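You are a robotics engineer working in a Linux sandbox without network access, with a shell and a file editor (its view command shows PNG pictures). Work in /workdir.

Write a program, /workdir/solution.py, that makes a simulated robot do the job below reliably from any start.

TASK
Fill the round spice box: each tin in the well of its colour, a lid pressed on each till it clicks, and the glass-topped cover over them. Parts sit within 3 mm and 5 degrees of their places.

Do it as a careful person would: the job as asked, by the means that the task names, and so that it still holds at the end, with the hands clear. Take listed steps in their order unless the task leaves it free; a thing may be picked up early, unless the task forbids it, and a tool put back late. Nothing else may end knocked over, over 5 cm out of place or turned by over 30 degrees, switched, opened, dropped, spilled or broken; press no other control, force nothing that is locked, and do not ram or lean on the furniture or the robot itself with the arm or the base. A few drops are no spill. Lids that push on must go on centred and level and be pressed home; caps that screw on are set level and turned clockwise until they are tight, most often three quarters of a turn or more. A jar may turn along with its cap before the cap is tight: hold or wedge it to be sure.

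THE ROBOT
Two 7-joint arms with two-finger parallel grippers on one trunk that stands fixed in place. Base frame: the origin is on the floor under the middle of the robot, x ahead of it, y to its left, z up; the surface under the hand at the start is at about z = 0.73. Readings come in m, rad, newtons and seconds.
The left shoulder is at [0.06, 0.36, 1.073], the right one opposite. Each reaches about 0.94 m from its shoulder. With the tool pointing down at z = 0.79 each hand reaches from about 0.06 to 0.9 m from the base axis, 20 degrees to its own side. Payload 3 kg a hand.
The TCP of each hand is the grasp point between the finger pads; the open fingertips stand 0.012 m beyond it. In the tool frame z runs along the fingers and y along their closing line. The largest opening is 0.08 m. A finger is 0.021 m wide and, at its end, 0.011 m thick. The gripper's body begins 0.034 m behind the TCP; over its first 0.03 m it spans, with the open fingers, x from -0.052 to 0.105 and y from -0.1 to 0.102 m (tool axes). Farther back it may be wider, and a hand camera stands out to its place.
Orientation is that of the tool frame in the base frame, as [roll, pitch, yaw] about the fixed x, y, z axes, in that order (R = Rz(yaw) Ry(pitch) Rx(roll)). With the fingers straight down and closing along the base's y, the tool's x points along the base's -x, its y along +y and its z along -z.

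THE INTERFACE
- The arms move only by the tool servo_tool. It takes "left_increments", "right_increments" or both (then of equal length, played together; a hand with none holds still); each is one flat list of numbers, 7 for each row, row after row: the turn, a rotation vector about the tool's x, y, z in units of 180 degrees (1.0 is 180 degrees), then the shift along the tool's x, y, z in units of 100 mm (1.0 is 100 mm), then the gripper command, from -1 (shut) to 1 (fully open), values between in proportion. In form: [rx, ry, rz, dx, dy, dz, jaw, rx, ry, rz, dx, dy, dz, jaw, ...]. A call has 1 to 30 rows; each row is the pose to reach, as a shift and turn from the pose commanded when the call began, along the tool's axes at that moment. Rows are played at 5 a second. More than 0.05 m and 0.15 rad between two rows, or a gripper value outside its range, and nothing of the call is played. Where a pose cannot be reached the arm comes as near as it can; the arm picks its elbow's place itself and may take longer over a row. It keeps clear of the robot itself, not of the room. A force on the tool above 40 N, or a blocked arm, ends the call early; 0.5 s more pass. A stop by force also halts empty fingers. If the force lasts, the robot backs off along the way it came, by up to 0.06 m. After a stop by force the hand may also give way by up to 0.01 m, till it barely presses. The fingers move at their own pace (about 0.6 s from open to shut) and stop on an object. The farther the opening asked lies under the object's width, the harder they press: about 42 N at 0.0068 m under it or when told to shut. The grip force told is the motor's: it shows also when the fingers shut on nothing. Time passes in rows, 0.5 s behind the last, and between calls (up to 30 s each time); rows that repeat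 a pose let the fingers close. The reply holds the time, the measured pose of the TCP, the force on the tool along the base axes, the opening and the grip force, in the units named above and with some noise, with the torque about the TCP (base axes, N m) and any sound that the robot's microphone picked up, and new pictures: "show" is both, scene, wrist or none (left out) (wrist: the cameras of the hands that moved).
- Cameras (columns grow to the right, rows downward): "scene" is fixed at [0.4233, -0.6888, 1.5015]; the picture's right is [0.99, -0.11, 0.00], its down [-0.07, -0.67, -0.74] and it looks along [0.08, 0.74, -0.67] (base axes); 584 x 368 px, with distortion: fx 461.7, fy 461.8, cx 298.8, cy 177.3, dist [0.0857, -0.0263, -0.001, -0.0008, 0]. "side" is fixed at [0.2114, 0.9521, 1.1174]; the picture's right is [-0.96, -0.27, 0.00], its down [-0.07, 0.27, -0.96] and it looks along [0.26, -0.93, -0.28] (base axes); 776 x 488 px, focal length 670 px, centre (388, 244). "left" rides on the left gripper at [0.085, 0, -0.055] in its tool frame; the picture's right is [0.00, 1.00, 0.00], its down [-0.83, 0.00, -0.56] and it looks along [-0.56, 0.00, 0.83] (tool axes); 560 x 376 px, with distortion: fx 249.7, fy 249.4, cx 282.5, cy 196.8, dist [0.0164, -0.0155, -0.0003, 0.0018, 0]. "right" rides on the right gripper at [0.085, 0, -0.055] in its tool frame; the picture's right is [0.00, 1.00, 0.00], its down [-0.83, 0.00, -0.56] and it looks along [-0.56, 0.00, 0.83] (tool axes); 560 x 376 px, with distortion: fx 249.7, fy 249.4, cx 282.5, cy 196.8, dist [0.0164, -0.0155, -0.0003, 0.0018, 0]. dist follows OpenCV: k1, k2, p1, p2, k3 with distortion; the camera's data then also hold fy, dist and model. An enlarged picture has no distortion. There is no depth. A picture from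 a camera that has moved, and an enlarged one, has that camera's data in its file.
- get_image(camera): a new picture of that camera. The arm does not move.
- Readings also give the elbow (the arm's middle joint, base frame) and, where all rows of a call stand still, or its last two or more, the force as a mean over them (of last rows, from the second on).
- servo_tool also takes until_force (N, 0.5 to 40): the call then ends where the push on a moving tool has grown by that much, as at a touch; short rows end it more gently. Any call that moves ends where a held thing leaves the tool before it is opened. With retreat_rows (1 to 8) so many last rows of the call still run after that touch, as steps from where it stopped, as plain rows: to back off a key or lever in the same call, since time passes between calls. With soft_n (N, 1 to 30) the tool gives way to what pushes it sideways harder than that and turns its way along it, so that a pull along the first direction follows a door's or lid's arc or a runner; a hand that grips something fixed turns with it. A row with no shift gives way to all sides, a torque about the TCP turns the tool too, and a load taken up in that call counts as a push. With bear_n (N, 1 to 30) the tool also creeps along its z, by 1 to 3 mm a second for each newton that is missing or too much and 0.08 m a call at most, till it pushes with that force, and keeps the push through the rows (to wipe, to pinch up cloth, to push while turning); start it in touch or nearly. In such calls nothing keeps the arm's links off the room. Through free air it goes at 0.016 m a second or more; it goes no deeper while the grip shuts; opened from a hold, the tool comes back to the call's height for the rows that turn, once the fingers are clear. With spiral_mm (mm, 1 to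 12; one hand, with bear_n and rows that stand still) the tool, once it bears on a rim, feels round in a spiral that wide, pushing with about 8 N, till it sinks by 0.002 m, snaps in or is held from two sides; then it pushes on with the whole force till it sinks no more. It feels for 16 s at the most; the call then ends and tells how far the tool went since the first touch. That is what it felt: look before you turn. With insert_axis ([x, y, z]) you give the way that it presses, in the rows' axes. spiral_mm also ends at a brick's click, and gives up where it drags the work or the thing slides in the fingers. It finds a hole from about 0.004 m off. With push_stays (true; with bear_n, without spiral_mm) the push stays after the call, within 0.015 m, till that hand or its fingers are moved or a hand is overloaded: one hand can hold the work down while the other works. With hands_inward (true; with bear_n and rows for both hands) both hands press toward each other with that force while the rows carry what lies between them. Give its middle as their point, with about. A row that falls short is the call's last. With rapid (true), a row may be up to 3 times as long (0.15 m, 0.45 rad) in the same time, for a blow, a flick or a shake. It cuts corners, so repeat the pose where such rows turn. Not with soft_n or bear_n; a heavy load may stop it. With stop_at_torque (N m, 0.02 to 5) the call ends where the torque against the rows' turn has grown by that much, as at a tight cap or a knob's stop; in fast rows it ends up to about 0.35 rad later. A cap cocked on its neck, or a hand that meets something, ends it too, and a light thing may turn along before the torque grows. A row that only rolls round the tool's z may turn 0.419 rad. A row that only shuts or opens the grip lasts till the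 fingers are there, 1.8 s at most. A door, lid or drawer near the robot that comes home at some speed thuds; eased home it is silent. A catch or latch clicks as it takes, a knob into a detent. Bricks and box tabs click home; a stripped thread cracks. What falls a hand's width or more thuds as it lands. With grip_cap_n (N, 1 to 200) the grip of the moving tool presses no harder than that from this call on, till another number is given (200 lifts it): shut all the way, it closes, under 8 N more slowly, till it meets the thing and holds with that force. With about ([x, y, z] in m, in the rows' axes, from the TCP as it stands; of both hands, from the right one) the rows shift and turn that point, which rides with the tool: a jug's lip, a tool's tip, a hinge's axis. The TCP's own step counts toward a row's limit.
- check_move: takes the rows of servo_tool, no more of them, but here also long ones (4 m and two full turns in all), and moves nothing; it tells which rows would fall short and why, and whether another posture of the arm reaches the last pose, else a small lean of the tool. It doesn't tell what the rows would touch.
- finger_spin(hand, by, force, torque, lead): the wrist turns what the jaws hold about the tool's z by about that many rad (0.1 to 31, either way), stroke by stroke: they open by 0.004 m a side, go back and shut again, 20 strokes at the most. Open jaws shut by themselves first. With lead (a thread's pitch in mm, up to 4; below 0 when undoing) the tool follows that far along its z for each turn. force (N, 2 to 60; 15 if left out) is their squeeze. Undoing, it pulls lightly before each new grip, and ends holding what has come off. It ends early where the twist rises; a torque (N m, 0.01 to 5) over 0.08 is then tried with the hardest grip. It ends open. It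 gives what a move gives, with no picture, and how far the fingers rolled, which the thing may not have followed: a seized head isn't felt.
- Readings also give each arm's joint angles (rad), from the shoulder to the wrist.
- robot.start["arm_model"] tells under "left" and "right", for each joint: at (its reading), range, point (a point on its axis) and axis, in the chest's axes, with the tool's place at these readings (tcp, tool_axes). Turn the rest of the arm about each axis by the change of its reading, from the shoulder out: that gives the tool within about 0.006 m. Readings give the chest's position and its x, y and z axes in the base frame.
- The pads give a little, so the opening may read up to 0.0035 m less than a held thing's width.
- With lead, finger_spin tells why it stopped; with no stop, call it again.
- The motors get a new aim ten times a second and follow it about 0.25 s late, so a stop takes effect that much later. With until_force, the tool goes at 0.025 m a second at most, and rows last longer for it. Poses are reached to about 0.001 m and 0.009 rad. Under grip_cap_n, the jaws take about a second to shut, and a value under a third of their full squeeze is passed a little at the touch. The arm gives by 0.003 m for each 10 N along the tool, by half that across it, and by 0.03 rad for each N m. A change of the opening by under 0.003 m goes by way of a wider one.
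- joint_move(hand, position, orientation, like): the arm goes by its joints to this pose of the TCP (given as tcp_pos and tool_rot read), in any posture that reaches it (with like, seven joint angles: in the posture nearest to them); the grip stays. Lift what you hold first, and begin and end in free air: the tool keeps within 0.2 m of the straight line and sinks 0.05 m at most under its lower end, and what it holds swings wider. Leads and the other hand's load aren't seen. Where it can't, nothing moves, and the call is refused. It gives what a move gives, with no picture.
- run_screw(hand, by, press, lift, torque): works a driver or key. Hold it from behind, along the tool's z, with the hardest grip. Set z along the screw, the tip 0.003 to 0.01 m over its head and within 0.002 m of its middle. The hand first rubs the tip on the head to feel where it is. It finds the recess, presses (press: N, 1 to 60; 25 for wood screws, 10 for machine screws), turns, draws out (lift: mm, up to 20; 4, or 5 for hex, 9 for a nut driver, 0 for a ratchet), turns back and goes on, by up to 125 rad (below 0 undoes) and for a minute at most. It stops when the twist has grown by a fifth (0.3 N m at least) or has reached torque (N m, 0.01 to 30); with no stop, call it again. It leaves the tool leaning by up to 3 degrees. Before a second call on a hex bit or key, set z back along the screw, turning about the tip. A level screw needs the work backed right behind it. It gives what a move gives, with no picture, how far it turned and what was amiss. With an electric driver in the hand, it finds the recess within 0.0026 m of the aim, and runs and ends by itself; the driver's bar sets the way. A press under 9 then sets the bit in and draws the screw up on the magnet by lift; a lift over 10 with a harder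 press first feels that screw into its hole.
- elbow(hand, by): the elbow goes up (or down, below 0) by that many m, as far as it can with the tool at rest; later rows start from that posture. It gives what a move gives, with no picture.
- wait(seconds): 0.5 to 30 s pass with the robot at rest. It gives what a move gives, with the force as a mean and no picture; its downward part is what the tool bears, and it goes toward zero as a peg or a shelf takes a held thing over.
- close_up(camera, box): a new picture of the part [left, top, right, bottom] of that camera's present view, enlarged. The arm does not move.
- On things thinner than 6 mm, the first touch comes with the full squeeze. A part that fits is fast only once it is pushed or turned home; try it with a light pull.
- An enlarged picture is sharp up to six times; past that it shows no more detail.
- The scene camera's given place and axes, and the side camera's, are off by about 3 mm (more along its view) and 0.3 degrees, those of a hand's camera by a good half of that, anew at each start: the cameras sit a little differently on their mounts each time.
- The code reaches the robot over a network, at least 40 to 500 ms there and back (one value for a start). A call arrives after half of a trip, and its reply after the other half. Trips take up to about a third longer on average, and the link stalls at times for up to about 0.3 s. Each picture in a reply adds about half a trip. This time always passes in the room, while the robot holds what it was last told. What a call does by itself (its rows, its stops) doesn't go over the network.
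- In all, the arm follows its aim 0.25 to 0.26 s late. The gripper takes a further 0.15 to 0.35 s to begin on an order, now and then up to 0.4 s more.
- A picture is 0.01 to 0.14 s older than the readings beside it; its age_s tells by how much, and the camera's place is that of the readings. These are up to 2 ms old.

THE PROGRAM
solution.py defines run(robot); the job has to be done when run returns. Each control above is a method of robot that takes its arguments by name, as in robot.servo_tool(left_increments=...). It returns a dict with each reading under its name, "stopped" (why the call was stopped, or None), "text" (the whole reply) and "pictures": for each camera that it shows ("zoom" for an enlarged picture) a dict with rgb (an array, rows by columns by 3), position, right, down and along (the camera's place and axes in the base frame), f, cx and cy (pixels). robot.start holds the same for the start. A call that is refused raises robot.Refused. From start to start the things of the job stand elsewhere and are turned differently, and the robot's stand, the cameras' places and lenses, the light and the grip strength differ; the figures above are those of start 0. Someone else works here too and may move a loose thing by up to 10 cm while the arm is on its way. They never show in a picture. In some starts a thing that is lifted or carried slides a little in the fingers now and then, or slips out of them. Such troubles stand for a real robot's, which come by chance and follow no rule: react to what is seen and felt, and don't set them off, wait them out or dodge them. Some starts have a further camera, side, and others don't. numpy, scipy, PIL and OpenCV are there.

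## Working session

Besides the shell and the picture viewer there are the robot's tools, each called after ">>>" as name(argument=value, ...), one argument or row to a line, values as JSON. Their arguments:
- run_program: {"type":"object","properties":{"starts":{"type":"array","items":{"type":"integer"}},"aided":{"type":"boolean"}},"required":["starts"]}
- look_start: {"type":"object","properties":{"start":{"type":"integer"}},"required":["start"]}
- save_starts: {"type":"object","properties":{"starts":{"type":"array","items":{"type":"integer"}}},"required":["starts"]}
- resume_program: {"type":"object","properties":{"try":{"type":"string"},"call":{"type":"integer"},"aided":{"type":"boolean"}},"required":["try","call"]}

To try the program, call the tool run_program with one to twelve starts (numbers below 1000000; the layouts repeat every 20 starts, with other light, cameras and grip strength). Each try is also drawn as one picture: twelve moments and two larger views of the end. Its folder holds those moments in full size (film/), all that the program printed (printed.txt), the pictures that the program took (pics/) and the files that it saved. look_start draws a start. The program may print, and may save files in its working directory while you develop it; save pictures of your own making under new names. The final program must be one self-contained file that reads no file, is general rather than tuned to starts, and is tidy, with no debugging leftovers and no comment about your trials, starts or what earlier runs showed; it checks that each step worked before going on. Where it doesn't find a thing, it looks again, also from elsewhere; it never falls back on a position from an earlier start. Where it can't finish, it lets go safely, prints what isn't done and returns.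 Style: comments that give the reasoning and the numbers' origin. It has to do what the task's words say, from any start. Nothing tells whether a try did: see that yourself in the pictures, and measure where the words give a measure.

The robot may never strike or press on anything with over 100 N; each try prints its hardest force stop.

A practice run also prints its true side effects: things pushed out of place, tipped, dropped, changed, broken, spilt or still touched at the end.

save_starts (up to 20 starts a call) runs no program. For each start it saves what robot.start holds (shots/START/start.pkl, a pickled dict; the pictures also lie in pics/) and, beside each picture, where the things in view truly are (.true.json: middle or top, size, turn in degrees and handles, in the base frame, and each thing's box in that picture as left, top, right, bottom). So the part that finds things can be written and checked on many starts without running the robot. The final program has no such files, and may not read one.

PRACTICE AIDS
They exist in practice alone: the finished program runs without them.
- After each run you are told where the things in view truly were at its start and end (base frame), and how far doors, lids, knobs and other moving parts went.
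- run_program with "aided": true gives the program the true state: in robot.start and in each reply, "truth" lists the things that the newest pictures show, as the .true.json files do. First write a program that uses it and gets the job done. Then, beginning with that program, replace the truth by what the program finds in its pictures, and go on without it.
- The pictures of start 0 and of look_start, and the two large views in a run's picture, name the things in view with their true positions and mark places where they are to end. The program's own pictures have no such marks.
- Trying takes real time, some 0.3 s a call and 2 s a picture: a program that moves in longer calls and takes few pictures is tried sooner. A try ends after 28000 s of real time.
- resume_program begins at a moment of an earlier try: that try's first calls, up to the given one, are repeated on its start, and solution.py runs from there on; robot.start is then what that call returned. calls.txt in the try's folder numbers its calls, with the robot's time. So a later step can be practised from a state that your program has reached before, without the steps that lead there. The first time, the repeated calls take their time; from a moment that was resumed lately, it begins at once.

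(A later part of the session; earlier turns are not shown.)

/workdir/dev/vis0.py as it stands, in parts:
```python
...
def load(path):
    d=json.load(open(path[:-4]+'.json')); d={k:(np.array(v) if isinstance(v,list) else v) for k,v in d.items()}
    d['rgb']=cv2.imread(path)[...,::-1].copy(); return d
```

```bash
cd /workdir && cat dev/p1_vision.py
```

```text
# ------------------------------------------------------------------ pictures

class View:
    """A hand-camera picture with its geometry.

    mount is the correction to the camera's given pose: a shift and a rotation
    vector in the camera's own axes.
    """

    def __init__(self, picture, mount, opening):
        self.rgb = picture["rgb"].astype(np.float32)
        self.focal = np.array([picture["f"], picture.get("fy", picture["f"])])
        self.centre = np.array([picture["cx"], picture["cy"]]) - 0.5
        self.dist = picture.get("dist", np.zeros(5))
        self.given_at = np.array(picture["position"])
        self.given_axes = Rotation.from_matrix(np.column_stack(
            [picture["right"], picture["down"], picture["along"]])).as_matrix()
        self.set_mount(mount)
        self.clear = np.zeros(self.rgb.shape[:2], np.uint8)
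        self.clear[3:-3, 3:-3] = 1
        self.tool_axes = self.given_axes @ CAMERA_AXES.T
        self.tool_at = self.given_at - self.tool_axes @ CAMERA_AT
        # The fingers are masked out, with 1.5 mm to spare for the mount's error.
        for low, high in finger_boxes(opening):
            box = corners(np.minimum(low, high) - 0.0015, np.maximum(low, high) + 0.0015)
            self.hide(self.tool_at + box @ self.tool_axes.T)

    def set_mount(self, mount):
        self.at = self.given_at + self.given_axes @ mount[:3]
        self.axes = self.given_axes @ Rotation.from_rotvec(mount[3:]).as_matrix()

    def within(self, origin, axes):
        """The same view, in a frame with this origin and these axes."""
        other = copy.copy(self)
        other.at, other.axes = (self.at - origin) @ axes, axes.T @ self.axes
        return other

    def without(self, bodies):
        """The same view with these convex bodies masked."""
        other = copy.copy(self)
        other.clear = self.clear.copy()
        for body in bodies:
            other.hide(body)
        return other

    def project(self, points):
        q = (points - self.at) @ self.axes
        depth = np.maximum(q[..., 2], 1e-3)
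        x, y = q[..., 0] / depth, q[..., 1] / depth
        k1, k2, p1, p2, k3 = self.dist
        r2 = np.minimum(x * x + y * y, 3.0)     # the lens model only holds in view
        gain = 1 + r2 * (k1 + r2 * (k2 + r2 * k3))
        bent = np.stack([x * gain + 2 * p1 * x * y + p2 * (r2 + 2 * x * x),
                         y * gain + p1 * (r2 + 2 * y * y) + 2 * p2 * x * y], axis=-1)
        return bent * self.focal + self.centre

    def hide(self, points):
        """Mask what lies behind the convex body with these corners."""
        points = points[(points - self.at) @ self.axes[:, 2] > 0.005]
        if len(points) > 2:
            pixels = np.clip(self.project(points), -2e4, 2e4).astype(np.int32)
            cv2.fillConvexPoly(self.clear, cv2.convexHull(pixels), 0)

    @staticmethod
    def lookup(image, pixels, mode=cv2.INTER_LINEAR):
        grid = pixels.astype(np.float32).reshape(-1, pixels.shape[-2], 2)
        values = cv2.remap(image, grid, None, mode)
        return values.reshape(pixels.shape[:-1] + image.shape[2:])

    def colours(self, points):
        return self.lookup(self.rgb, self.project(points))

    def sees(self, points):
        return self.lookup(self.clear, self.project(points), cv2.INTER_NEAREST) > 0


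class Plan:
    """A grid on the table, onto which pictures are laid flat at a chosen height.

    A level rim of known size is a circle of known size there, in every view.
    """

    def __init__(self, low, high, cell):
        self.cell = cell
        self.xy = np.stack(np.meshgrid(np.arange(low[0], high[0], cell),
                                       np.arange(low[1], high[1], cell), indexing="ij"), axis=-1)

    def flatten(self, view, z):
        """The picture's log colours on the grid, and where they are valid."""
        pixels = view.project(np.dstack([self.xy, np.full(self.xy.shape[:2], z)]))
        valid = cv2.erode(view.lookup(view.clear, pixels, cv2.INTER_NEAREST), np.ones((5, 5)))
        # Logarithms make an edge in shadow count as much as one in the light.
        return np.log(view.lookup(view.rgb, pixels) + 12), valid.astype(np.float32)

    def round_sum(self, radius, layers, order):
        """For every cell, the mean over the circle round it of a field's radial part.

        order 0 is a plain value, 1 a vector and 2 a direction in doubled angles.
        """
        n = int(radius / self.cell) + 2
        i, j = np.mgrid[-n:n + 1, -n:n + 1]
        ring = np.maximum(0, 1 - abs(np.hypot(i, j) - radius / self.cell))
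        angle = order * np.arctan2(j, i)
        return sum(cv2.filter2D(layer, -1, np.float32(ring * wave / ring.sum()),
                                borderType=cv2.BORDER_CONSTANT)
                   for layer, wave in zip(layers, (np.cos(angle), np.sin(angle))))

    def fields(self, view, z, kinds):
        """Where the flattened picture is valid, and for each kind of rim a field and its order."""
        image, valid = self.flatten(view, z)
        image = cv2.GaussianBlur(image, (0, 0), 0.7)
        di, dj = np.gradient(image, axis=(0, 1))
        fields = []
        for kind in kinds:
            # Each field is scaled to length one where it is well above the grain
            # (2 to 3 % a cell), so that one bright glint can't pass for a rim.
            if kind == "edge":
                a, b = (di * di - dj * dj).sum(2), 2 * (di * dj).sum(2)
                length, order = (di * di + dj * dj).sum(2) + 0.05 ** 2, 2
            elif kind == "line":
                dii, dij = np.gradient(di[..., 2])
                djj = np.gradient(dj[..., 2], axis=1)
                a, b = (djj - dii) * (dii + djj < 0), -2 * dij * (dii + djj < 0)
                length, order = np.sqrt(a * a + b * b + 0.02 ** 2), 2
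            else:
                a, b = di @ STEPS[kind], dj @ STEPS[kind]
                length, order = np.sqrt(a * a + b * b + 0.03 ** 2), 1
            fields.append(([a * valid / length, b * valid / length], order))
        return valid, fields

    def rim_score(self, view, z, rims):
        """How well the rims fit round each cell (1 at best), and the share in view."""
        radii, kinds = zip(*rims)
        valid, fields = self.fields(view, z, kinds)
        return (sum(self.round_sum(radius, *field) for radius, field in zip(radii, fields)) / len(rims),
                sum(self.round_sum(radius, [valid], 0) for radius in radii) / len(rims))

    def joint_score(self, views, z, rims):
        """The mean score over the views; only a rim at this height fits in all of them."""
        score = share = 0
        for view in views:
            s, n = self.rim_score(view, z, rims)
            score, share = score + s, share + n
        return score / np.maximum(share, min(1.5, 0.8 * len(views)))

    def peaks(self, score, least, window=0.03):
        """Scores above least that are the best in a window round them, with their places; best first."""
        top = (score == ndimage.maximum_filter(score, round(window / self.cell))) & (score > least)
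        order = np.argsort(-score[top])
        return list(zip(score[top][order], self.xy[top][order]))

    def value(self, score, points):
        index = np.moveaxis((points[..., :2] - self.xy[0, 0]) / self.cell, -1, 0)
        return ndimage.map_coordinates(score, index, order=1)


# How each part's top shows. Steel is the only bright thing in the blue channel:
# going outward, blue makes a thin "line", or it "rise"s or "fall"s. At "wood" the
# picture turns redder, and an "edge" is a step in any colour.
STEPS = {"rise": np.float32([0, 0, 1]), "fall": np.float32([0, 0, -1]), "wood": np.float32([2, -2, 0])}
RIMS = {"tin": [(RIM_R, "line")],
        "far tin": [(RIM_R, "line"), (0.0222, "edge")],     # from afar the thin line is blurred
        "lid": [(WINDOW_R, "rise"), (LID_TOP_R, "fall")],
        "well": [(RING_R, "edge")],
        "cover": [(GLASS_R, "wood")]}
# For exact work only a sharp rim will do; a rounded one shifts with the line of sight.
SHARP_RIM = {"tin": (RIM_R, "line"), "lid": (WINDOW_R, "edge"),
             "well": (RING_R, "edge"), "cover": (GLASS_R, "wood")}


# ------------------------------------------------------------ exact measuring

def robust_fit(residuals, guess, spread, noise):
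    """Least squares that shrugs off outliers; spread is how well each guess is known."""
    def cost(x):
        r = residuals(guess + x * spread) / noise
        return np.concatenate([np.sign(r) * np.sqrt(np.log1p(r * r)), x])
    return guess + least_squares(cost, np.zeros(len(guess)), max_nfev=40).x * spread


def rim_response(view, points, outward, kind, offsets, blur):
    """The strength of a rim of this kind at these offsets outward from the points."""
    image = np.log(view.colours(points[:, None] + outward[:, None] * offsets[:, None]) + 12)
    step = offsets[1] - offsets[0]
    sigma, order = blur / step, 2 if kind == "line" else 1
    slope = ndimage.gaussian_filter1d(image - image[:, :1], sigma, axis=1, order=order,
                                      mode="nearest") * sigma ** order
    if kind == "edge":
        return np.linalg.norm(slope, axis=2)
    return -slope[..., 2] if kind == "line" else slope @ STEPS[kind]


def fit_rims(view, model, guess, spread, bands=(0.0014, 0.0008, 0.0006), noise=0.00015):
    """Fit circles to the picture's edges. model(x) gives (centre, axes, radius, kind) for each.

    Returns x, the share of the rims in view that fits, and the rims' share in view.
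    """
    circle, offsets = unit_circle(72), np.arange(-30, 31) * 1e-4
    x, spread = np.array(guess, float), np.array(spread, float)

    def rim_points(x):
        return np.vstack([centre + radius * circle @ axes.T for centre, axes, radius, _ in model(x)])

    for band in bands:
        planes, found, seen = [], [], []
        for centre, axes, radius, kind in model(x):
            outward = circle @ axes.T
            points = centre + radius * outward
            response = rim_response(view, points, outward, kind, offsets, 0.0004)
            best = np.argmax(response * (abs(offsets) <= band), axis=1).clip(1, len(offsets) - 2)
            before, peak, after = (response[np.arange(len(best)), best + k] for k in (-1, 0, 1))
            # A parabola through the peak places the edge between two samples.
            between = 0.5 * (before - after) / np.minimum(before - 2 * peak + after, -1e-9)
            edge = points + outward * (offsets[best] + between.clip(-1, 1) * 1e-4)[:, None]
            # The true rim touches the plane through the camera and the edge's tangent.
            normal = np.cross(edge - view.at, np.cross(axes[:, 2], outward))
            planes.append(normal / np.linalg.norm(normal, axis=1, keepdims=True))
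            seen.append(view.sees(points))
            found.append(seen[-1] & (peak > 0.012) & (peak >= before) & (peak >= after))
        planes, found, seen = np.vstack(planes), np.concatenate(found), np.concatenate(seen)
        if found.sum() < 12:
            return x, 0.0, seen.mean()

        def misses(x):
            return ((rim_points(x) - view.at) * planes).sum(1)[found]
        x = robust_fit(misses, x, spread, noise)
    return x, (abs(misses(x)) < 1.7 * noise).sum() / seen.sum(), seen.mean()


def level_rims(kind, centre):
    return [(centre, np.eye(3), *SHARP_RIM[kind])]


def measure(view, kind, near, reach):
    """The middle of a level top of this kind within reach of near, or None."""
    border = reach + RIMS[kind][-1][0] + 0.005
    plan = Plan(near[:2] - border, near[:2] + border, 0.001)
    score = plan.joint_score([view], near[2], RIMS[kind])
    score[np.linalg.norm(plan.xy - near[:2], axis=2) > reach] = 0
    # A label's edge or a seam may score as well as the rim, so several peaks are fitted.
    # The radius is left a little free: it takes up half a millimetre of error in height.
    radius, shows = SHARP_RIM[kind]
    tries = [fit_rims(view, lambda x: [(at_height(x, near[2]), np.eye(3), x[2], shows)],
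                      [*xy, radius], [0.002, 0.002, 0.005 * radius])
             for _, xy in plan.peaks(score, 0.3, window=0.005)[:3]]
    x, fits, seen = max(tries, key=lambda fit: fit[1], default=(None, 0, 0))
    return at_height(x, near[2]) if fits > 0.8 and seen > 0.4 else None


def measure_held(view, kind, top, lean):
    """How a part sits in the fingers: its top and its levelling lean, or None.

    The view is in the tool frame. A part that has slid can only have gone along
    the pads and turned about the closing line, so these are searched.
    """
    def rims(x):
        return [(x[:3], attitude(0, x[3]).T, *SHARP_RIM[kind])]

    def fit(guess):
        return fit_rims(view, rims, guess, [0.001, 0.001, 0.001, 0.02])[:2]

    def doubt(x):
        # A slide is mostly downward. The label's edge in front and the rim behind can
        # pass for a tin that has gone 1 cm aside and tipped, so that counts for less.
        return 15 * abs(x[0] - top[0]) + 0.6 * abs(x[3] - lean)

    x, fits = fit([*top, lean])
    if fits < 0.75:
        border, guesses = SHARP_RIM[kind][0] + 0.004, []
        # No step of the search may move the rim by more than 2 mm, or the fit won't catch it.
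        plan = Plan((-border - 0.012, -border), (border + 0.012, border), min(border / 25, 0.0015))
        tips = np.linspace(-0.4, 0.4, 2 * round(0.4 * RADIUS[kind] / 0.002) + 1)
        for tip, sink in itertools.product(tips, np.arange(-0.006, 0.017, 0.002)):
            axes = attitude(0, lean + tip).T
            score = plan.joint_score([view.within(top, axes)], -sink, [SHARP_RIM[kind]])
            score[(abs(plan.xy) > (0.012, 1.5 * plan.cell)).any(2)] = 0
            cell = np.unravel_index(score.argmax(), score.shape)
            guess = (*(top + axes @ [*plan.xy[cell], -sink]), lean + tip)
            guesses.append((score[cell] - doubt(guess), guess))
        found, better = max((fit(guess) for _, guess in sorted(guesses)[-8:]),
                            key=lambda f: f[1] - doubt(f[0]))
        # Some circle always fits a little better by chance; a slide must show clearly.
        if better > fits + 0.12:
            x, fits = found, better
    note("load", (x[:3] - top) * 1000, np.degrees(x[3] - lean), fits)
    if fits < 0.6:
        return None
    # The distance is told by the rim's size alone, which glints and bright spices
    # falsify by up to 1.5 %. A smaller change along the line of sight isn't believed.
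    sight = (top - view.at) / np.linalg.norm(top - view.at)
    along = (x[:3] - top) @ sight
    return x[:3] - (along * sight if abs(along) < 0.002 else 0), x[3]


def fallen_outline(middles, headings, eye):
    """The edges that tins on their sides show to the eye: foot, band, rim and both sides.

    The result has nine points on each of these five edges, for each tin.
    """
    axis = np.column_stack([np.cos(headings), np.sin(headings), 0 * headings])
    aside = np.cross(axis, eye - middles)
    aside /= np.linalg.norm(aside, axis=1, keepdims=True)
    arc, wall, one = np.linspace(-1.2, 1.2, 9), np.linspace(0.002, BAND_H, 9), np.ones(9)
    height = np.array([0 * one, BAND_H * one, TIN_H * one, wall, wall])
    angle = np.array([arc, arc, arc, -1.45 * one, 1.45 * one])
    points = np.stack([height - TIN_H / 2, TIN_R * np.sin(angle), TIN_R * np.cos(angle)], axis=-1)
    return middles[:, None, None] + points @ np.stack([axis, aside, np.cross(aside, axis)], axis=1)[:, None]


def find_fallen(views, near, reach, headings):
    """The top and heading of a tin on its side whose middle is within reach of near, or None."""
    plan = Plan(near[:2] - 0.07, near[:2] + 0.07, 0.0012)
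    places = sheet(near - (reach, reach, 0), near + (reach, reach, 0), reach / 10)
    middles, headings = np.repeat(places, len(headings), axis=0), np.tile(headings, len(places))
    score = share = np.zeros((len(middles), 5))
    for view in views:
        valid, [((a, b), _)] = plan.fields(view, near[2], ["edge"])
        if valid.any():
            # The edges are laid flat, along the lines of sight, just as the picture is.
            rays = fallen_outline(middles, headings, view.at) - view.at
            flat = view.at + rays * (near[2] - view.at[2]) / rays[..., 2:]
            points, steps = (flat[:, :, 1:] + flat[:, :, :-1]) / 2, np.diff(flat, axis=2)
            angle = 2 * np.arctan2(steps[..., 0], -steps[..., 1])
            fit = plan.value(a, points) * np.cos(angle) + plan.value(b, points) * np.sin(angle)
            score, share = score + fit.mean(2), share + plan.value(valid, points).mean(2)
    # The geometric mean wants every edge to fit. That of the band tells which end is open.
    score = np.exp(np.log((score / np.maximum(share, min(1.5, 0.8 * len(views)))).clip(0.05)).mean(1))
    best = score.argmax()
    note("fallen", score[best], middles[best][:2] * 1000, np.degrees(headings[best]))
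    # A fallen tin scores about 0.65; a standing one, or anything else, under 0.4.
    if score[best] < 0.48:
        return None
    return middles[best] + TIN_H / 2 * about_z(headings[best])[:, 0], headings[best]


def unlike_wood(plan, views, z, bare):
    """How far each cell's hue is from that of the bare cells, in the view where it is nearest.

    Only what fills this level hides the wood in every view.
    """
    layers = []
    for view in views:
        image, valid = plan.flatten(view, z)
        hue, seen = image[..., ::2] - image[..., 1:2], valid > 0
        if (bare & seen).sum() > 5000:
            layers.append(np.ma.array(np.linalg.norm(hue - np.median(hue[bare & seen], axis=0), axis=2),
                                      mask=~seen))
    return np.ma.stack(layers).min(0).filled(0) * bare if layers else 0.0 * bare


def well_places(pose):
    """The middles of the seven wells from above, for the block's pose (x, y, yaw)."""
    ring = WELL_PITCH * unit_circle(6) @ about_z(pose[2]).T
    return np.vstack([np.zeros(2), ring[:, :2]]) + pose[:2]


def block_rims(kind, pose, z):
    return [rim for place in well_places(pose) for rim in level_rims(kind, at_height(place, z))]


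def best_pattern(plan, score, yaws):
    """The score and pose (x, y, yaw) of the best fit of the pattern of wells."""
    best = (-np.inf, None)
    for yaw in yaws:
        total = sum(cv2.warpAffine(score, np.float32([[1, 0, -dj], [0, 1, -di]]), score.shape[::-1])
                    for di, dj in well_places(np.array([0, 0, yaw])) / plan.cell) / 7
        cell = np.unravel_index(total.argmax(), total.shape)
        if total[cell] > best[0]:
            best = (total[cell], np.append(plan.xy[cell], yaw))
    return best


def measure_block(view, kind, pose, z):
    """The block's pose near this one, by its painted rings or by the lids on it, or None."""
    plan = Plan(pose[:2] - 0.12, pose[:2] + 0.12, 0.001)
    score, _ = plan.rim_score(view, z, RIMS[kind])
    # With some wells hidden, the pattern would fit the others just as well one well over.
    score[np.linalg.norm(plan.xy[:, :, None] - well_places(pose), axis=3).min(2) > 0.025] = 0
    _, pose = best_pattern(plan, score, pose[2] + np.radians(np.arange(-10, 10.1, 1)))
    # The tins have 0.7 mm of play, so the lids keep less closely to the pattern.
    pose, fits, seen = fit_rims(view, lambda x: block_rims(kind, x, z), pose, [0.002, 0.002, 0.02],
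                                *([(0.0018, 0.0014), 0.0006] if kind == "lid" else []))
    note("block fits", fits, seen)
    return pose if fits > 0.4 and seen > 0.08 else None


def ring_sightings(view, pose, z):
    """Where a view that isn't calibrated yet shows the painted rings: rays in its axes."""
    # A camera that sits up to 8 mm nearer or farther sees the block at another height.
    plan = Plan(pose[:2] - 0.115, pose[:2] + 0.115, 0.001)
    yaws = pose[2] + np.radians(np.arange(-2, 2.1, 0.5))
    _, pose, z = max(((*best_pattern(plan, plan.joint_score([view], h, RIMS["well"]), yaws), h)
                      for h in z + np.arange(-0.009, 0.01, 0.003)), key=lambda fit: fit[0])
    (*pose, z), _, _ = fit_rims(view, lambda x: block_rims("well", x, x[3]),
                                [*pose, z], [0.002, 0.002, 0.02, 0.003])
    sightings = []
    for k, place in enumerate(well_places(np.array(pose))):
        xy, fits, seen = fit_rims(view, lambda x: level_rims("well", at_height(x, z)),
                                  place, [0.001, 0.001], bands=(0.0008, 0.0006))
        if fits > 0.4 and seen > 0.7:
            ray = (at_height(xy, z) - view.at) @ view.axes
            sightings.append((view, k, ray / np.linalg.norm(ray)))
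    return sightings


def solve_mount(sightings, pose, table_z):
    """The mount correction and table height with which all sightings of the rings agree.

    Returns these, the block's pose, and the typical miss that is left.
    """
    def misses(x):
        wells = np.column_stack([well_places(x[6:9]), np.full(7, x[9] + BLOCK_H)])
        out = []
        for view, k, ray in sightings:
            view.set_mount(x[:6])
            out.append(np.cross((wells[k] - view.at) @ view.axes, ray))
        return np.concatenate(out)
    # A hand camera is off by about 2 mm and 0.2 degrees, says the robot's data.
    spread = np.array([0.002, 0.002, 0.004] + [0.0035] * 3 + [0.01, 0.01, 0.1, 0.002])
    x = np.concatenate([np.zeros(6), pose, [table_z]])
    for noise in (0.001, 0.0001):
        x = robust_fit(misses, x, spread, noise)
    return x[:6], x[9], x[6:9], np.median(abs(misses(x)))


def find_card(plan, views, z, nearest):
    """The score and pose (x, y, yaw) of the card's foot, which lies beyond x = nearest.

    The foot is a step from wood to white that runs for the card's width and no farther.
    """
    rise = share = 0
    for view in views:
        image, valid = plan.flatten(view, z)
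        slope = np.gradient(cv2.GaussianBlur(image[..., 2], (0, 0), 1.3), axis=0)
        rise, share = rise + valid * slope / np.hypot(slope, 0.04), share + valid
    rise = np.float32(rise / np.maximum(share, 1))
    n = int((CARD_WIDTH / 2 + 0.04) / plan.cell)
    i, j = np.mgrid[-(n // 4):n // 4 + 1, -n:n + 1] * plan.cell
    best = (-np.inf, None)
    for yaw in np.radians(np.arange(-10, 10.1, 0.5)):
        across, along = i * np.cos(yaw) + j * np.sin(yaw), j * np.cos(yaw) - i * np.sin(yaw)
        line = np.maximum(0, 1 - abs(across) / plan.cell)
        kernel = np.where(abs(along) < CARD_WIDTH / 2, line, -line)
        total = cv2.filter2D(rise, -1, np.float32(kernel / kernel.clip(0).sum()),
                             borderType=cv2.BORDER_CONSTANT)
        total[plan.xy[..., 0] < nearest] = -1
        cell = np.unravel_index(total.argmax(), total.shape)
        if total[cell] > best[0]:
            best = (total[cell], np.append(plan.xy[cell], yaw))
    return best


def table_edge(views, start, outward, beside):
    """The point, going outward from start, at which the table's wood gives way to grey.

    It is looked for on parallel lines at the distances in beside, to the left.
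    """
    line = start + np.arange(0, 0.25, 0.001)[:, None] * outward
    points = line[:, None] + beside[:, None] * np.cross(UP, outward)
    warmth = np.ma.hstack([np.ma.array(np.log(view.colours(points) + 5) @ (1, 0, -1), mask=~view.sees(points))
                           for view in views])
    warmth = np.ma.median(warmth, axis=1)
    # What no picture shows counts as lying beyond the edge.
    return line[np.argmax((warmth < (warmth[:20].mean() + warmth.min()) / 2).filled(True))]


# ------------------------------------------------------------------- colours

def shade(rgb):
    """Two colour ratios and the brightness, which counts less as shadows change it."""
    red, green, blue = np.log(np.asarray(rgb, float) + 5)
    return np.array([red - green, blue - green, 0.6 * green])


def ring_shade(views, middle):
    points = middle + (RING_R - 0.0015) * unit_circle(48)
    samples = np.vstack([view.colours(points)[view.sees(points)] for view in views])
    return shade(np.median(samples, axis=0)) if len(samples) >= 12 else None


def wall_shade(views, foot):
    """The shade of a tin's wall below its label; views count by the pixels it fills."""
    shades, weights = [], []
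    for view in views:
        ray = view.at - foot
        angle = np.arctan2(ray[1], ray[0]) + np.linspace(-0.8, 0.8, 9)
        arc = foot + TIN_R * np.column_stack([np.cos(angle), np.sin(angle), 0 * angle])
        points = arc + np.linspace(0.005, 0.017, 5)[:, None, None] * UP
        seen = view.sees(points)
        rows = np.linalg.norm(np.subtract(*view.project(points[[0, -1], 4])))
        if seen.mean() > 0.3 and rows > 2.5:
            shades.append(shade(np.median(view.colours(points)[seen], axis=0)))
            weights.append((rows * seen.mean()) ** 2)
    return np.average(shades, axis=0, weights=weights) if shades else None


def shade_costs(shades, names, surface):
    """How far each shade is from each colour. surface is 0 for rings and 1 for walls."""
    return np.array([[0 if seen is None else np.linalg.norm(seen - shade(COLOURS[name][surface]))
                      for name in names] for seen in shades]).reshape(len(shades), len(names))


def name_colours(shades, names, surface):
    """Give each shade another of these names."""
    return [names[k] for k in linear_sum_assignment(shade_costs(shades, names, surface))[1]]
```

```bash
cd /workdir && ls; ls tries 2>/dev/null | tail -20; for s in 25 29; do f=$(find . -path "*030_start$s*" -name notes.txt); echo == $f; grep -vE "miss|press|block fits|shade|left at|load " $f | sed -n '/SURVEY/,$p' | cut -c1-220 | tail -70; done
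```

```text
__pycache__
dev
pics
runs
shots
solution.py
start0
== ./runs/030_start25/notes.txt
391 #167 grip tin purple [0.514 0.287] left [0.000 0.000] 27.00 0
396 #169 seen [0.37 -2.20]
404 #172 gripped [-0.28 0.49 -5.03] 44.50
409 #175 block [0.09 -0.31 0.77]
425 #183 grip tin red [0.416 0.192] left [25.00 0.00] 6.03 0
429 #185 fallen 0.69 [433.48 201.02] -155.00
429 #185 seen [-2.38 -0.48]
438 #188 gripped [10.28 1.08 5.25] 44.50
440 #190 stand down [425.42 202.17] 80.21
451 #193   stood True [0.58 -0.56 12.56]
455 #196 grip tin red [0.426 0.202] left [0.000 0.000] 17.08 0
460 #198 seen [-2.17 1.15]
468 #201 gripped [-0.25 0.47 -5.23] 44.90
472 #204 block [-0.42 -0.31 0.00]
487 #212 grip tin red [0.657 0.007] left [-130.00 31.51] 0.96 0
494 #214 fallen 0.82 [642.10 -8.71] 47.00
494 #214 seen [0.39 0.67]
502 #216 TROUBLE the hand touched something beside a tin
543 #238 card 0.92 [736.50 -2.50 17.45]
543 #238 edges 209.00 350.00 -357.00
543 #238 block 0.69 [502.50 41.00 583.65] turn [2.92 5.10 5.07 5.32 4.65 4.74] tins [0.73 0.78 0.70 0.56 0.71 0.08 0.60] lids [0.20 0.25 0.25 0.31 0.24 -0.02 0.12]
543 #238 cover 1 [0.91]
543 #238 lid 7 [0.94, 0.94, 0.93, 0.93, 0.9, 0.89, 0.78]
543 #238 tin 1 [0.51, 0.48, 0.48]
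543 #238 strange [(0.51, [636.0, -13.0])]
543 #238 fallen 0.63 [642.67 -10.14] 50.00
562 #240 grip tin red [0.657 0.007] left [-130.00 31.51] 0.71 0
568 #242 fallen 0.80 [642.19 -8.71] 47.00
568 #242 seen [0.39 0.67]
576 #244 TROUBLE the hand touched something beside a tin
594 #249 unwound left [-0.48 -0.61 -0.01 2.77 -0.01 0.99 -0.48]
628 #268 card 0.90 [735.50 -1.00 17.45]
628 #268 edges 210.00 348.00 -358.00
628 #268 block 0.70 [503.00 41.00 583.65] turn [2.91 5.22 5.36 5.52 4.73 4.67] tins [0.75 0.76 0.75 0.58 0.74 0.12 0.57] lids [0.27 0.33 0.27 0.32 0.19 -0.03 0.11]
628 #268 cover 1 [0.9]
628 #268 lid 7 [0.96, 0.96, 0.95, 0.95, 0.93, 0.93, 0.79]
628 #268 tin 1 [0.53, 0.49, 0.49]
628 #268 strange [(0.51, [637.0, -15.0])]
628 #268 fallen 0.63 [643.17 -11.64] 50.00
647 #270 grip tin red [0.657 0.005] left [-130.00 31.51] 0.47 0
652 #272 fallen 0.79 [641.74 -9.26] 50.00
652 #272 seen [-1.43 2.38]
661 #274 TROUBLE the hand touched something beside a tin
694 #291 unwound left [-0.47 -0.61 -0.02 2.77 -0.01 0.99 -0.48]
704 #297 card 0.91 [736.00 -1.00 26.18]
704 #297 edges 209.00 349.00 -358.00
704 #297 block 0.68 [503.50 41.00 583.65] turn [3.03 5.02 4.99 5.37 4.76 4.69] tins [0.70 0.66 0.73 0.64 0.75 0.14 0.52] lids [0.32 0.28 0.34 0.45 0.26 0.04 0.13]
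704 #297 cover 1 [0.89]
704 #297 lid 7 [0.96, 0.95, 0.94, 0.92, 0.91, 0.9, 0.78]
704 #297 tin 1 [0.57, 0.56, 0.5]
704 #297 strange [(0.52, [636.0, -15.0]), (0.06, [906.0, -219.0])]
704 #297 fallen 0.67 [642.17 -9.74] 50.00
723 #301 grip tin red [0.656 0.007] left [-130.00 31.51] -0.65 0
729 #303 fallen 0.81 [641.69 -8.74] 47.00
729 #303 seen [0.39 0.24]
737 #305 TROUBLE the hand touched something beside a tin
773 #322 unwound left [-0.48 -0.61 -0.02 2.77 -0.01 0.99 -0.48]
782 #328 card 0.92 [736.50 -1.00 26.18]
782 #328 edges 209.00 348.00 -358.00
782 #328 block 0.67 [502.50 41.00 583.65] turn [3.05 5.03 5.01 5.18 4.59 4.72] tins [0.72 0.71 0.68 0.57 0.70 0.13 0.63] lids [0.31 0.32 0.27 0.36 0.29 0.01 0.16]
782 #328 cover 1 [0.86]
782 #328 lid 7 [0.94, 0.94, 0.94, 0.93, 0.92, 0.9, 0.8]
782 #328 tin 1 [0.51, 0.51, 0.49]
782 #328 strange [(0.6, [638.0, -13.0]), (0.05, [906.0, -219.0])]
782 #328 fallen 0.68 [642.26 -10.14] 50.00
804 #330 unwound right [-0.46 -0.62 -0.04 2.77 -0.02 0.99 -0.47]
804 #331 grip tin red [0.656 0.007] left [-130.00 31.51] 0.42 0
810 #333 fallen 0.80 [641.79 -8.71] 47.00
810 #333 seen [0.39 0.67]
818 #335 TROUBLE the hand touched something beside a tin
== ./runs/030_start29/notes.txt
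278 #161 lid 7 [0.98, 0.91, 0.87, 0.83, 0.76, 0.74]
278 #161 tin 7 [0.8, 0.73, 0.72, 0.71, 0.69, 0.68, 0.67, 0.62, 0.61]
303 #181 card 0.81 [751.50 53.00 -26.18]
303 #181 edges 194.00 342.00 -364.00
303 #181 block 0.81 [508.50 80.00 520.13] turn [1.88 5.54 5.17 6.15 4.92 5.39] tins [-0.20 -0.03 -0.10 -0.17 -0.03 0.05 0.06] lids [0.05 0.06 0.10 -0.07 -0.02 -0.02 -0.01]
303 #181 cover 1 [0.89]
303 #181 lid 7 [0.98, 0.95, 0.87, 0.83, 0.78, 0.77]
303 #181 tin 7 [0.83, 0.8, 0.78, 0.73, 0.71, 0.59, 0.59, 0.58, 0.56]
328 #201 card 0.78 [751.50 53.00 -26.18]
328 #201 edges 195.00 342.00 -364.00
328 #201 block 0.80 [510.00 78.50 520.13] turn [2.13 5.59 5.00 6.04 4.81 5.47] tins [-0.05 0.01 -0.16 -0.11 0.04 0.01 0.04] lids [0.06 0.01 0.11 0.01 0.06 -0.02 -0.15]
328 #201 cover 1 [0.94]
328 #201 lid 7 [0.99, 0.98, 0.86, 0.83, 0.79, 0.74]
328 #201 tin 7 [0.82, 0.76, 0.69, 0.68, 0.64, 0.63, 0.62, 0.61, 0.59]
328 #202 grip tin green [0.443 0.254] left [-15.00 0.00] 11.44 0
338 #203 TROUBLE the left arm fell short
355 #223 card 0.75 [750.50 50.00 -26.18]
355 #223 edges 197.00 346.00 -360.00
355 #223 block 0.75 [509.00 80.00 520.13] turn [2.12 5.53 4.91 5.94 4.83 5.53] tins [-0.08 -0.00 -0.16 -0.10 0.01 0.01 0.07] lids [0.06 0.08 0.09 -0.03 0.10 0.05 -0.09]
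355 #223 cover 1 [0.95]
355 #223 lid 7 [0.99, 0.98, 0.84, 0.82, 0.78, 0.76]
355 #223 tin 7 [0.83, 0.72, 0.71, 0.68, 0.67, 0.67, 0.65, 0.61, 0.6]
380 #243 card 0.83 [750.50 51.50 -26.18]
380 #243 edges 196.00 345.00 -362.00
380 #243 block 0.83 [509.00 80.00 520.13] turn [2.14 5.46 5.00 5.87 4.73 5.26] tins [-0.11 -0.05 -0.17 0.01 0.04 -0.05 0.01] lids [-0.05 0.08 0.05 -0.11 0.04 -0.08 -0.10]
380 #243 cover 1 [0.93]
380 #243 lid 7 [0.99, 0.98, 0.87, 0.79, 0.78, 0.7]
380 #243 tin 7 [0.82, 0.69, 0.66, 0.66, 0.64, 0.62, 0.59, 0.59, 0.58]
410 #263 card 0.86 [750.50 51.50 -26.18]
410 #263 edges 197.00 346.00 -363.00
410 #263 block 0.83 [509.00 80.00 520.13] turn [2.24 5.26 4.87 5.73 4.75 5.20] tins [-0.02 -0.02 -0.12 0.00 0.07 0.24 0.04] lids [-0.05 0.09 0.07 0.02 -0.08 -0.02 -0.08]
410 #263 cover 1 [0.91]
410 #263 lid 7 [0.98, 0.98, 0.88, 0.8, 0.79, 0.75]
410 #263 tin 7 [0.79, 0.73, 0.72, 0.68, 0.61, 0.6, 0.55, 0.55, 0.54]
410 #264 grip tin green [0.442 0.254] left [-15.00 0.00] 10.10 0
424 #265 TROUBLE the left arm fell short
444 #285 card 0.84 [751.00 53.00 -26.18]
444 #285 edges 196.00 345.00 -364.00
444 #285 block 0.84 [509.50 80.00 520.13] turn [2.31 5.53 4.95 5.86 4.61 5.28] tins [-0.02 -0.03 -0.09 -0.00 -0.00 0.18 0.13] lids [-0.12 0.09 0.07 -0.00 -0.01 0.01 -0.04]
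444 #285 cover 1 [0.92]
444 #285 lid 7 [0.99, 0.98, 0.88, 0.82, 0.79, 0.75]
444 #285 tin 7 [0.84, 0.76, 0.74, 0.69, 0.66, 0.6, 0.54, 0.54, 0.52]
472 #305 card 0.86 [751.00 53.00 -17.45]
472 #305 edges 196.00 347.00 -364.00
472 #305 block 0.84 [509.50 80.00 520.13] turn [2.19 5.28 4.89 5.77 4.79 5.26] tins [0.10 -0.03 -0.09 -0.04 0.00 0.29 0.21] lids [-0.12 0.07 0.05 -0.09 0.05 -0.00 -0.13]
472 #305 cover 1 [0.93]
472 #305 lid 7 [0.99, 0.98, 0.91, 0.84, 0.77, 0.75, 0.61]
472 #305 tin 7 [0.84, 0.72, 0.67, 0.65, 0.62, 0.58, 0.58, 0.55, 0.54]
472 #306 grip tin green [0.442 0.254] left [-15.00 0.00] 11.44 0
485 #307 TROUBLE the left arm fell short
504 #327 card 0.88 [750.00 47.00 -17.45]
504 #327 edges 197.00 352.00 -358.00
504 #327 block 0.83 [510.00 80.00 520.13] turn [2.27 5.30 4.86 5.80 4.74 5.25] tins [0.17 -0.03 -0.06 0.09 0.17 0.19 0.19] lids [-0.01 0.00 0.01 -0.06 -0.02 -0.09 -0.05]
504 #327 cover 1 [0.95]
504 #327 lid 7 [0.98, 0.98, 0.93, 0.82, 0.76, 0.76]
504 #327 tin 7 [0.79, 0.75, 0.71, 0.67, 0.62, 0.59, 0.57, 0.56, 0.51]
532 #347 card 0.81 [750.00 51.50 -26.18]
532 #347 edges 196.00 349.00 -362.00
532 #347 block 0.84 [508.50 80.00 520.13] turn [2.09 5.31 4.93 5.91 4.84 5.28] tins [0.04 -0.05 -0.03 0.03 0.05 0.11 0.19] lids [-0.11 0.03 0.05 0.03 0.09 0.03 -0.02]
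532 #347 cover 1 [0.95]
532 #347 lid 7 [0.98, 0.98, 0.95, 0.81, 0.79, 0.74]
532 #347 tin 7 [0.81, 0.73, 0.71, 0.64, 0.6, 0.56, 0.56, 0.52, 0.5]
562 #367 card 0.85 [750.00 51.50 -26.18]
562 #367 edges 196.00 348.00 -363.00
562 #367 block 0.84 [510.00 80.00 520.13] turn [2.21 5.35 4.92 5.91 4.80 5.30] tins [0.12 -0.03 0.01 -0.01 0.02 0.29 0.27] lids [-0.05 0.01 0.04 -0.11 0.02 0.00 -0.13]
562 #367 cover 1 [0.94]
562 #367 lid 7 [0.98, 0.98, 0.95, 0.8, 0.77, 0.75]
562 #367 tin 7 [0.84, 0.7, 0.68, 0.65, 0.6, 0.58, 0.57, 0.56, 0.55]
562 #368 grip tin green [0.443 0.254] left [-15.00 0.00] 11.44 0
574 #369 TROUBLE the left arm fell short
```

```bash
cd /workdir && sed -n 1,60p runs/030_start29/notes.txt | grep -vE "miss|press|block fits|shade|left at" | cut -c1-200; cat > dev/t46.py <<'E'
import sys,pickle,numpy as np
np.set_printoptions(precision=2,suppress=True,linewidth=200)
log=pickle.load(open(f'runs/{sys.argv[1]}/log.pkl','rb'))
a,b=int(sys.argv[2]),int(sys.argv[3]); h=sys.argv[4]
for i,(n,kw,r) in enumerate(log[a:b],a):
    if h+'_tcp_pos' in r and (n!='servo_tool' or h+'_increments' in kw) and n not in('get_image','close_up'):
        t=[l for l in r['text'].split('\n') if 'reach' in l or 'limit' in l or 'end' in l]
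        print(i,n,np.array(r[h+'_tcp_pos']),np.degrees(r[h+'_tool_rot']).round(),np.array(r[h+'_joint angles']),r.get('stopped'),' '.join(t)[:200])
    elif n=='check_move': print(i,n,r['text'][:200].replace('\n',' | '))
E
python3 dev/t46.py 030_start29 40 130 left
```

```text
20 #12 card 0.95 [750.00 50.00 -17.45]
34 #18 mount right [0.03 -0.19 -2.04] 730.62 0.02
53 #25 mount left [0.80 2.28 -0.17] 730.31 0.03
84 #46 card 0.87 [750.50 53.00 -26.18]
84 #46 edges 195.00 342.00 -364.00
84 #46 block 0.84 [510.50 80.00 520.13] turn [1.56 5.43 5.39 6.32 5.22 5.28] tins [0.12 0.04 0.09 0.08 0.22 0.17 0.16] lids [-0.04 -0.02 -0.00 0.01 -0.07 -0.00 -0.01]
84 #46 cover 1 [0.94]
84 #46 lid 7 [0.98, 0.97, 0.97, 0.96, 0.96, 0.96, 0.94]
84 #46 tin 7 [0.8, 0.76, 0.76, 0.75, 0.74, 0.73, 0.67, 0.44, 0.38]
84 #47 grip tin red [0.665 0.329] left [-90.00 31.51] 3.11 0
84 #48 grip tin red [0.665 0.329] left [-90.00 31.51] 3.11 0
98 #50 seen [-1.57 0.53]
107 #53 gripped [-0.14 -0.17 -0.87] 44.50
125 #60 TOPPLED red [678.07 344.91] -10.01
125 #61 grip tin black [0.589 0.327] left [-75.00 31.51] 8.13 0
125 #62 grip tin black [0.589 0.327] left [-75.00 31.51] 8.13 0
135 #64 unwound left [-0.46 -0.61 -0.03 2.76 -0.02 0.99 -0.47]
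138 #66 seen [-0.99 1.03]
147 #69 gripped [1.29 -0.71 -0.12] 44.40
159 #72 stand down [395.50 -17.62] 0.00
170 #75   stood True [1.63 0.43 0.20]
173 #77 SURVEY
191 #98 card 0.71 [754.00 56.00 -26.18]
191 #98 edges 191.00 339.00 -367.00
191 #98 block 0.87 [509.50 80.00 520.13] turn [1.25 6.44 6.46 7.45 5.85 5.83] tins [0.06 -0.09 -0.00 0.05 0.12 0.01 -0.15] lids [0.14 -0.34 0.01 -0.07 0.08 -0.04 -0.02]
191 #98 cover 1 [0.89, 0.62]
191 #98 lid 7 [0.87, 0.86, 0.86, 0.83, 0.81, 0.72]
191 #98 tin 7 [0.87, 0.85, 0.8, 0.79, 0.78, 0.7, 0.67, 0.64, 0.64]
223 #119 card 0.80 [751.00 39.50 -26.18]
223 #119 edges 198.00 355.00 -350.00
223 #119 block 0.85 [509.50 80.00 520.13] turn [2.11 6.08 6.02 6.61 5.03 5.20] tins [-0.08 -0.08 -0.07 0.08 -0.05 -0.03 -0.06] lids [-0.01 -0.01 -0.12 -0.00 -0.14 0.03 -0.08]
223 #119 cover 1 [0.94]
223 #119 lid 7 [0.98, 0.9, 0.85, 0.84, 0.82, 0.82]
223 #119 tin 7 [0.82, 0.79, 0.77, 0.71, 0.67, 0.59, 0.58, 0.58, 0.58]
248 #139 card 0.81 [751.00 32.00 -26.18]
248 #139 edges 197.00 362.00 -343.00
248 #139 block 0.84 [509.50 78.50 520.13] turn [1.74 6.04 5.93 6.71 5.09 5.32] tins [-0.17 -0.07 -0.05 0.01 -0.11 -0.06 -0.02] lids [-0.11 0.04 -0.04 -0.24 -0.05 0.09 0.03]
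248 #139 cover 1 [0.93]
248 #139 lid 7 [0.98, 0.88, 0.85, 0.84, 0.78, 0.77]
248 #139 tin 7 [0.81, 0.8, 0.76, 0.7, 0.69, 0.68, 0.64, 0.63, 0.62]
248 #140 grip tin green [0.442 0.254] left [-15.00 0.00] 10.10 0
261 #141 TROUBLE the left arm fell short
278 #161 card 0.78 [751.50 53.00 -34.91]
278 #161 edges 194.00 342.00 -365.00
278 #161 block 0.84 [508.50 80.00 520.13] turn [1.58 5.89 5.67 6.69 5.15 5.31] tins [-0.20 -0.02 -0.08 -0.18 -0.02 0.08 0.00] lids [-0.04 0.03 0.04 -0.09 -0.03 -0.05 0.10]
278 #161 cover 1 [0.91]
278 #161 lid 7 [0.98, 0.91, 0.87, 0.83, 0.76, 0.74]
278 #161 tin 7 [0.8, 0.73, 0.72, 0.71, 0.69, 0.68, 0.67, 0.62, 0.61]
303 #181 card 0.81 [751.50 53.00 -26.18]
303 #181 edges 194.00 342.00 -364.00
303 #181 block 0.81 [508.50 80.00 520.13] turn [1.88 5.54 5.17 6.15 4.92 5.39] tins [-0.20 -0.03 -0.10 -0.17 -0.03 0.05 0.06] lids [0.05 0.06 0.10 -0.07 -0.02 -0.02 -0.01]
303 #181 cover 1 [0.89]
303 #181 lid 7 [0.98, 0.95, 0.87, 0.83, 0.78, 0.77]
303 #181 tin 7 [0.83, 0.8, 0.78, 0.73, 0.71, 0.59, 0.59, 0.58, 0.56]
328 #201 card 0.78 [751.50 53.00 -26.18]
328 #201 edges 195.00 342.00 -364.00
328 #201 block 0.80 [510.00 78.50 520.13] turn [2.13 5.59 5.00 6.04 4.81 5.47] tins [-0.05 0.01 -0.16 -0.11 0.04 0.01 0.04] lids [0.06 0.01 0.11 0.01 0.06 -0.02 -0.15]
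328 #201 cover 1 [0.94]
40 servo_tool [0.36 0.52 1.03] [-180.   -0.  180.] [-0.17 -0.64 -0.31  2.76 -0.22  1.01 -0.31] None 
47 check_move every row is in reach
48 check_move every row is in reach
49 servo_tool [0.66 0.33 0.88] [180.  32.  90.] [ 0.34  0.52 -0.46  1.93  0.95  1.03 -2.27] None 
51 servo_tool [0.66 0.33 0.8 ] [180.  32.  90.] [ 0.28  0.67 -0.38  1.89  1.04  0.96 -2.37] None 
52 servo_tool [0.66 0.33 0.77] [180.  32.  90.] [ 0.28  0.74 -0.37  1.87  1.09  0.94 -2.42] None 
53 servo_tool [0.66 0.33 0.77] [-180.   32.   90.] [ 0.28  0.74 -0.38  1.86  1.09  0.95 -2.41] None 
54 servo_tool [0.66 0.33 0.84] [-180.   32.   90.] [ 0.31  0.59 -0.41  1.92  0.99  0.99 -2.32] None 
55 check_move every row is in reach
56 servo_tool [0.7  0.34 0.84] [180. -37. 170.] [ 0.45  1.2  -0.77  0.99  0.53  1.81 -0.38] None 
57 servo_tool [0.7  0.34 0.78] [180. -37. 170.] [ 0.42  1.29 -0.72  0.94  0.54  1.75 -0.35] None 
58 servo_tool [0.7  0.34 0.77] [180. -37. 170.] [ 0.41  1.31 -0.71  0.92  0.54  1.74 -0.34] stopped in row 14 (left hand): the force on the tool changed by as much as was asked; the commanded pose now lies on the row's line, as far along as the tool got 
59 servo_tool [0.7  0.34 0.77] [180. -37. 170.] [ 0.41  1.31 -0.71  0.92  0.54  1.74 -0.34] None 
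60 servo_tool [0.7  0.34 0.84] [180. -37. 170.] [ 0.43  1.19 -0.73  0.98  0.49  1.81 -0.36] None 
61 check_move every row is in reach
62 check_move every row is in reach
63 servo_tool [0.36 0.52 1.03] [ 180.   -0. -180.] [ 1.92  0.79 -2.43  2.73  0.54  1.13 -0.93] None 
64 joint_move [0.36 0.52 1.03] [180.  -0. 180.] [-0.46 -0.61 -0.03  2.76 -0.02  0.99 -0.47] None 
65 servo_tool [0.59 0.33 0.88] [180.  32. 105.] [ 0.18  0.26 -0.22  2.3   1.01  0.72 -2.16] None 
67 servo_tool [0.59 0.33 0.8 ] [180.  32. 105.] [ 0.13  0.45 -0.15  2.24  1.18  0.66 -2.35] None 
68 servo_tool [0.59 0.33 0.77] [180.  32. 105.] [ 0.11  0.53 -0.13  2.21  1.24  0.63 -2.41] None 
69 servo_tool [0.59 0.33 0.78] [180.  32. 105.] [ 0.11  0.53 -0.13  2.21  1.24  0.63 -2.41] None 
70 servo_tool [0.59 0.33 0.85] [180.  32. 105.] [ 0.14  0.35 -0.17  2.28  1.09  0.68 -2.25] None 
72 check_move every row is in reach
73 servo_tool [ 0.4  -0.02  0.85] [-180.   32. -180.] [ 1.67  0.67 -0.64  1.99  2.79 -0.39 -1.64] None 
74 servo_tool [ 0.4  -0.02  0.79] [180.  32. 180.] [ 1.62  0.79 -0.53  1.98  2.59 -0.31 -1.37] None 
75 servo_tool [ 0.4  -0.02  0.78] [180.  32. 180.] [ 1.63  0.83 -0.53  1.97  2.59 -0.29 -1.34] stopped in row 14 (left hand): the force on the tool changed by as much as was asked; the commanded pose now lies on the row's line, as far along as the tool got 
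76 servo_tool [ 0.4  -0.02  0.78] [180.  32. 180.] [ 1.63  0.83 -0.53  1.97  2.59 -0.29 -1.34] None 
77 servo_tool [ 0.4  -0.02  0.85] [180.  32. 180.] [ 1.58  0.63 -0.49  2.02  2.52 -0.41 -1.39] None 
78 servo_tool [ 0.4  -0.02  0.85] [-180.   32. -180.] [ 1.58  0.62 -0.49  2.03  2.52 -0.41 -1.39] None 
79 servo_tool [0.49 0.08 0.9 ] [-180.   19. -175.] [ 0.83  0.46 -0.13  1.89  2.82 -0.57 -2.08] None left hand out of reach, approached as far as the arm can: row 4 (row 4: joint 5, 6 at its end (1 is at the shoulder); short by 0.01 m and 0.017 rad)
81 servo_tool [0.5  0.09 0.9 ] [-179.   19. -174.] [ 0.79  0.45 -0.12  1.9   2.83 -0.57 -2.1 ] None left hand out of reach, approached as far as the arm can: row 1 (row 1: joint 5, 6 at its end (1 is at the shoulder); short by 0.029 m and 0.052 rad)
83 servo_tool [0.5  0.09 0.9 ] [-179.   19. -174.] [ 0.79  0.45 -0.12  1.9   2.83 -0.57 -2.1 ] None left hand out of reach, approached as far as the arm can: row 1 (row 1: joint 5, 6 at its end (1 is at the shoulder); short by 0.035 m and 0.105 rad)
85 servo_tool [0.5  0.09 0.9 ] [-179.   19. -174.] [ 0.79  0.45 -0.12  1.9   2.83 -0.57 -2.1 ] None left hand out of reach, approached as far as the arm can: row 1 (row 1: joint 5, 6 at its end (1 is at the shoulder); short by 0.021 m and 0.105 rad)
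87 servo_tool [0.5 0.1 0.9] [-179.   18. -174.] [ 0.76  0.43 -0.11  1.92  2.84 -0.57 -2.13] None left hand out of reach, approached as far as the arm can: row 1 (row 1: joint 5, 6 at its end (1 is at the shoulder); short by 0.029 m and 0.087 rad)
89 servo_tool [0.46 0.21 0.93] [-180.   14. -175.] [ 0.38  0.19  0.1   2.18  2.88 -0.57 -2.38] None left hand out of reach, approached as far as the arm can: row 4 (row 4: joint 5, 6 at its end (1 is at the shoulder); short by 0.038 m and 0.035 rad)
93 servo_tool [0.45 0.23 0.94] [-180.   14. -176.] [ 0.17  0.13  0.25  2.24  2.88 -0.56 -2.44] None left hand out of reach, approached as far as the arm can: row 1 (row 1: joint 5, 6 at its end (1 is at the shoulder); short by 0.01 m and 0.017 rad)
95 servo_tool [0.44 0.25 0.94] [-180.   13. -176.] [-0.03  0.11  0.41  2.28  2.88 -0.57 -2.49] None left hand out of reach, approached as far as the arm can: row 1 (row 1: joint 5, 6 at its end (1 is at the shoulder); short by 0.02 m and 0.017 rad)
97 servo_tool [0.44 0.26 0.94] [-180.   13. -176.] [-0.21  0.09  0.57  2.3   2.88 -0.57 -2.51] None left hand out of reach, approached as far as the arm can: row 1 (row 1: joint 5, 6 at its end (1 is at the shoulder); short by 0.025 m and 0.035 rad)
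99 servo_tool [0.44 0.26 0.94] [-180.   13. -176.] [-0.21  0.09  0.56  2.29  2.88 -0.57 -2.52] None left hand out of reach, approached as far as the arm can: row 1 (row 1: joint 5, 6 at its end (1 is at the shoulder); short by 0.036 m and 0.07 rad)
101 servo_tool [0.44 0.27 0.94] [-180.   13. -176.] [-0.21  0.1   0.56  2.29  2.88 -0.57 -2.52] None left hand out of reach, approached as far as the arm can: row 1 (row 1: joint 5, 6 at its end (1 is at the shoulder); short by 0.034 m and 0.07 rad)
104 servo_tool [0.45 0.26 0.94] [-180.   13. -176.] [-0.21  0.1   0.56  2.29  2.87 -0.57 -2.52] None left hand out of reach, approached as far as the arm can: row 1 (row 1: joint 5, 6 at its end (1 is at the shoulder); short by 0.036 m and 0.087 rad)
106 servo_tool [0.45 0.26 0.94] [-180.   13. -176.] [-0.27  0.11  0.63  2.29  2.87 -0.57 -2.52] None left hand out of reach, approached as far as the arm can: row 1 (row 1: joint 5, 6 at its end (1 is at the shoulder); short by 0.033 m and 0.087 rad)
108 servo_tool [0.44 0.26 0.94] [-180.   13. -176.] [-0.28  0.1   0.63  2.29  2.87 -0.57 -2.52] None left hand out of reach, approached as far as the arm can: row 1 (row 1: joint 5, 6 at its end (1 is at the shoulder); short by 0.024 m and 0.105 rad)
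114 servo_tool [0.44 0.27 0.95] [-179.   14. -176.] [-0.51  0.08  0.84  2.31  2.88 -0.56 -2.55] None left hand out of reach, approached as far as the arm can: row 1 (row 1: joint 5, 6 at its end (1 is at the shoulder); short by 0.024 m and 0.035 rad)
116 servo_tool [0.44 0.28 0.95] [-179.   14. -176.] [-0.77  0.08  1.07  2.32  2.88 -0.57 -2.57] None left hand out of reach, approached as far as the arm can: row 1 (row 1: joint 5, 6 at its end (1 is at the shoulder); short by 0.03 m and 0.035 rad)
120 servo_tool [0.44 0.29 0.95] [-179.   14. -176.] [-0.86  0.07  1.16  2.33  2.88 -0.57 -2.58] None left hand out of reach, approached as far as the arm can: row 1 (row 1: joint 5, 6 at its end (1 is at the shoulder); short by 0.035 m and 0.035 rad)
122 servo_tool [0.44 0.29 0.95] [-179.   14. -177.] [-0.97  0.08  1.26  2.33  2.88 -0.57 -2.6 ] None left hand out of reach, approached as far as the arm can: row 1 (row 1: joint 5, 6 at its end (1 is at the shoulder); short by 0.034 m and 0.035 rad)
124 servo_tool [0.44 0.29 0.95] [-179.   14. -177.] [-1.03  0.08  1.32  2.34  2.88 -0.57 -2.6 ] None left hand out of reach, approached as far as the arm can: row 1 (row 1: joint 5, 6 at its end (1 is at the shoulder); short by 0.032 m and 0.035 rad)
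126 servo_tool [0.43 0.3  0.96] [-179.   14. -177.] [-1.33  0.08  1.59  2.36  2.88 -0.57 -2.63] None left hand out of reach, approached as far as the arm can: row 1 (row 1: joint 5, 6 at its end (1 is at the shoulder); short by 0.024 m and 0.035 rad)
128 servo_tool [0.43 0.31 0.96] [-180.   14. -177.] [-1.56  0.11  1.81  2.38  2.82 -0.57 -2.6 ] None left hand out of reach, approached as far as the arm can: row 1 (row 1: joint 5, 6 at its end (1 is at the shoulder); short by 0.025 m and 0.035 rad)
```

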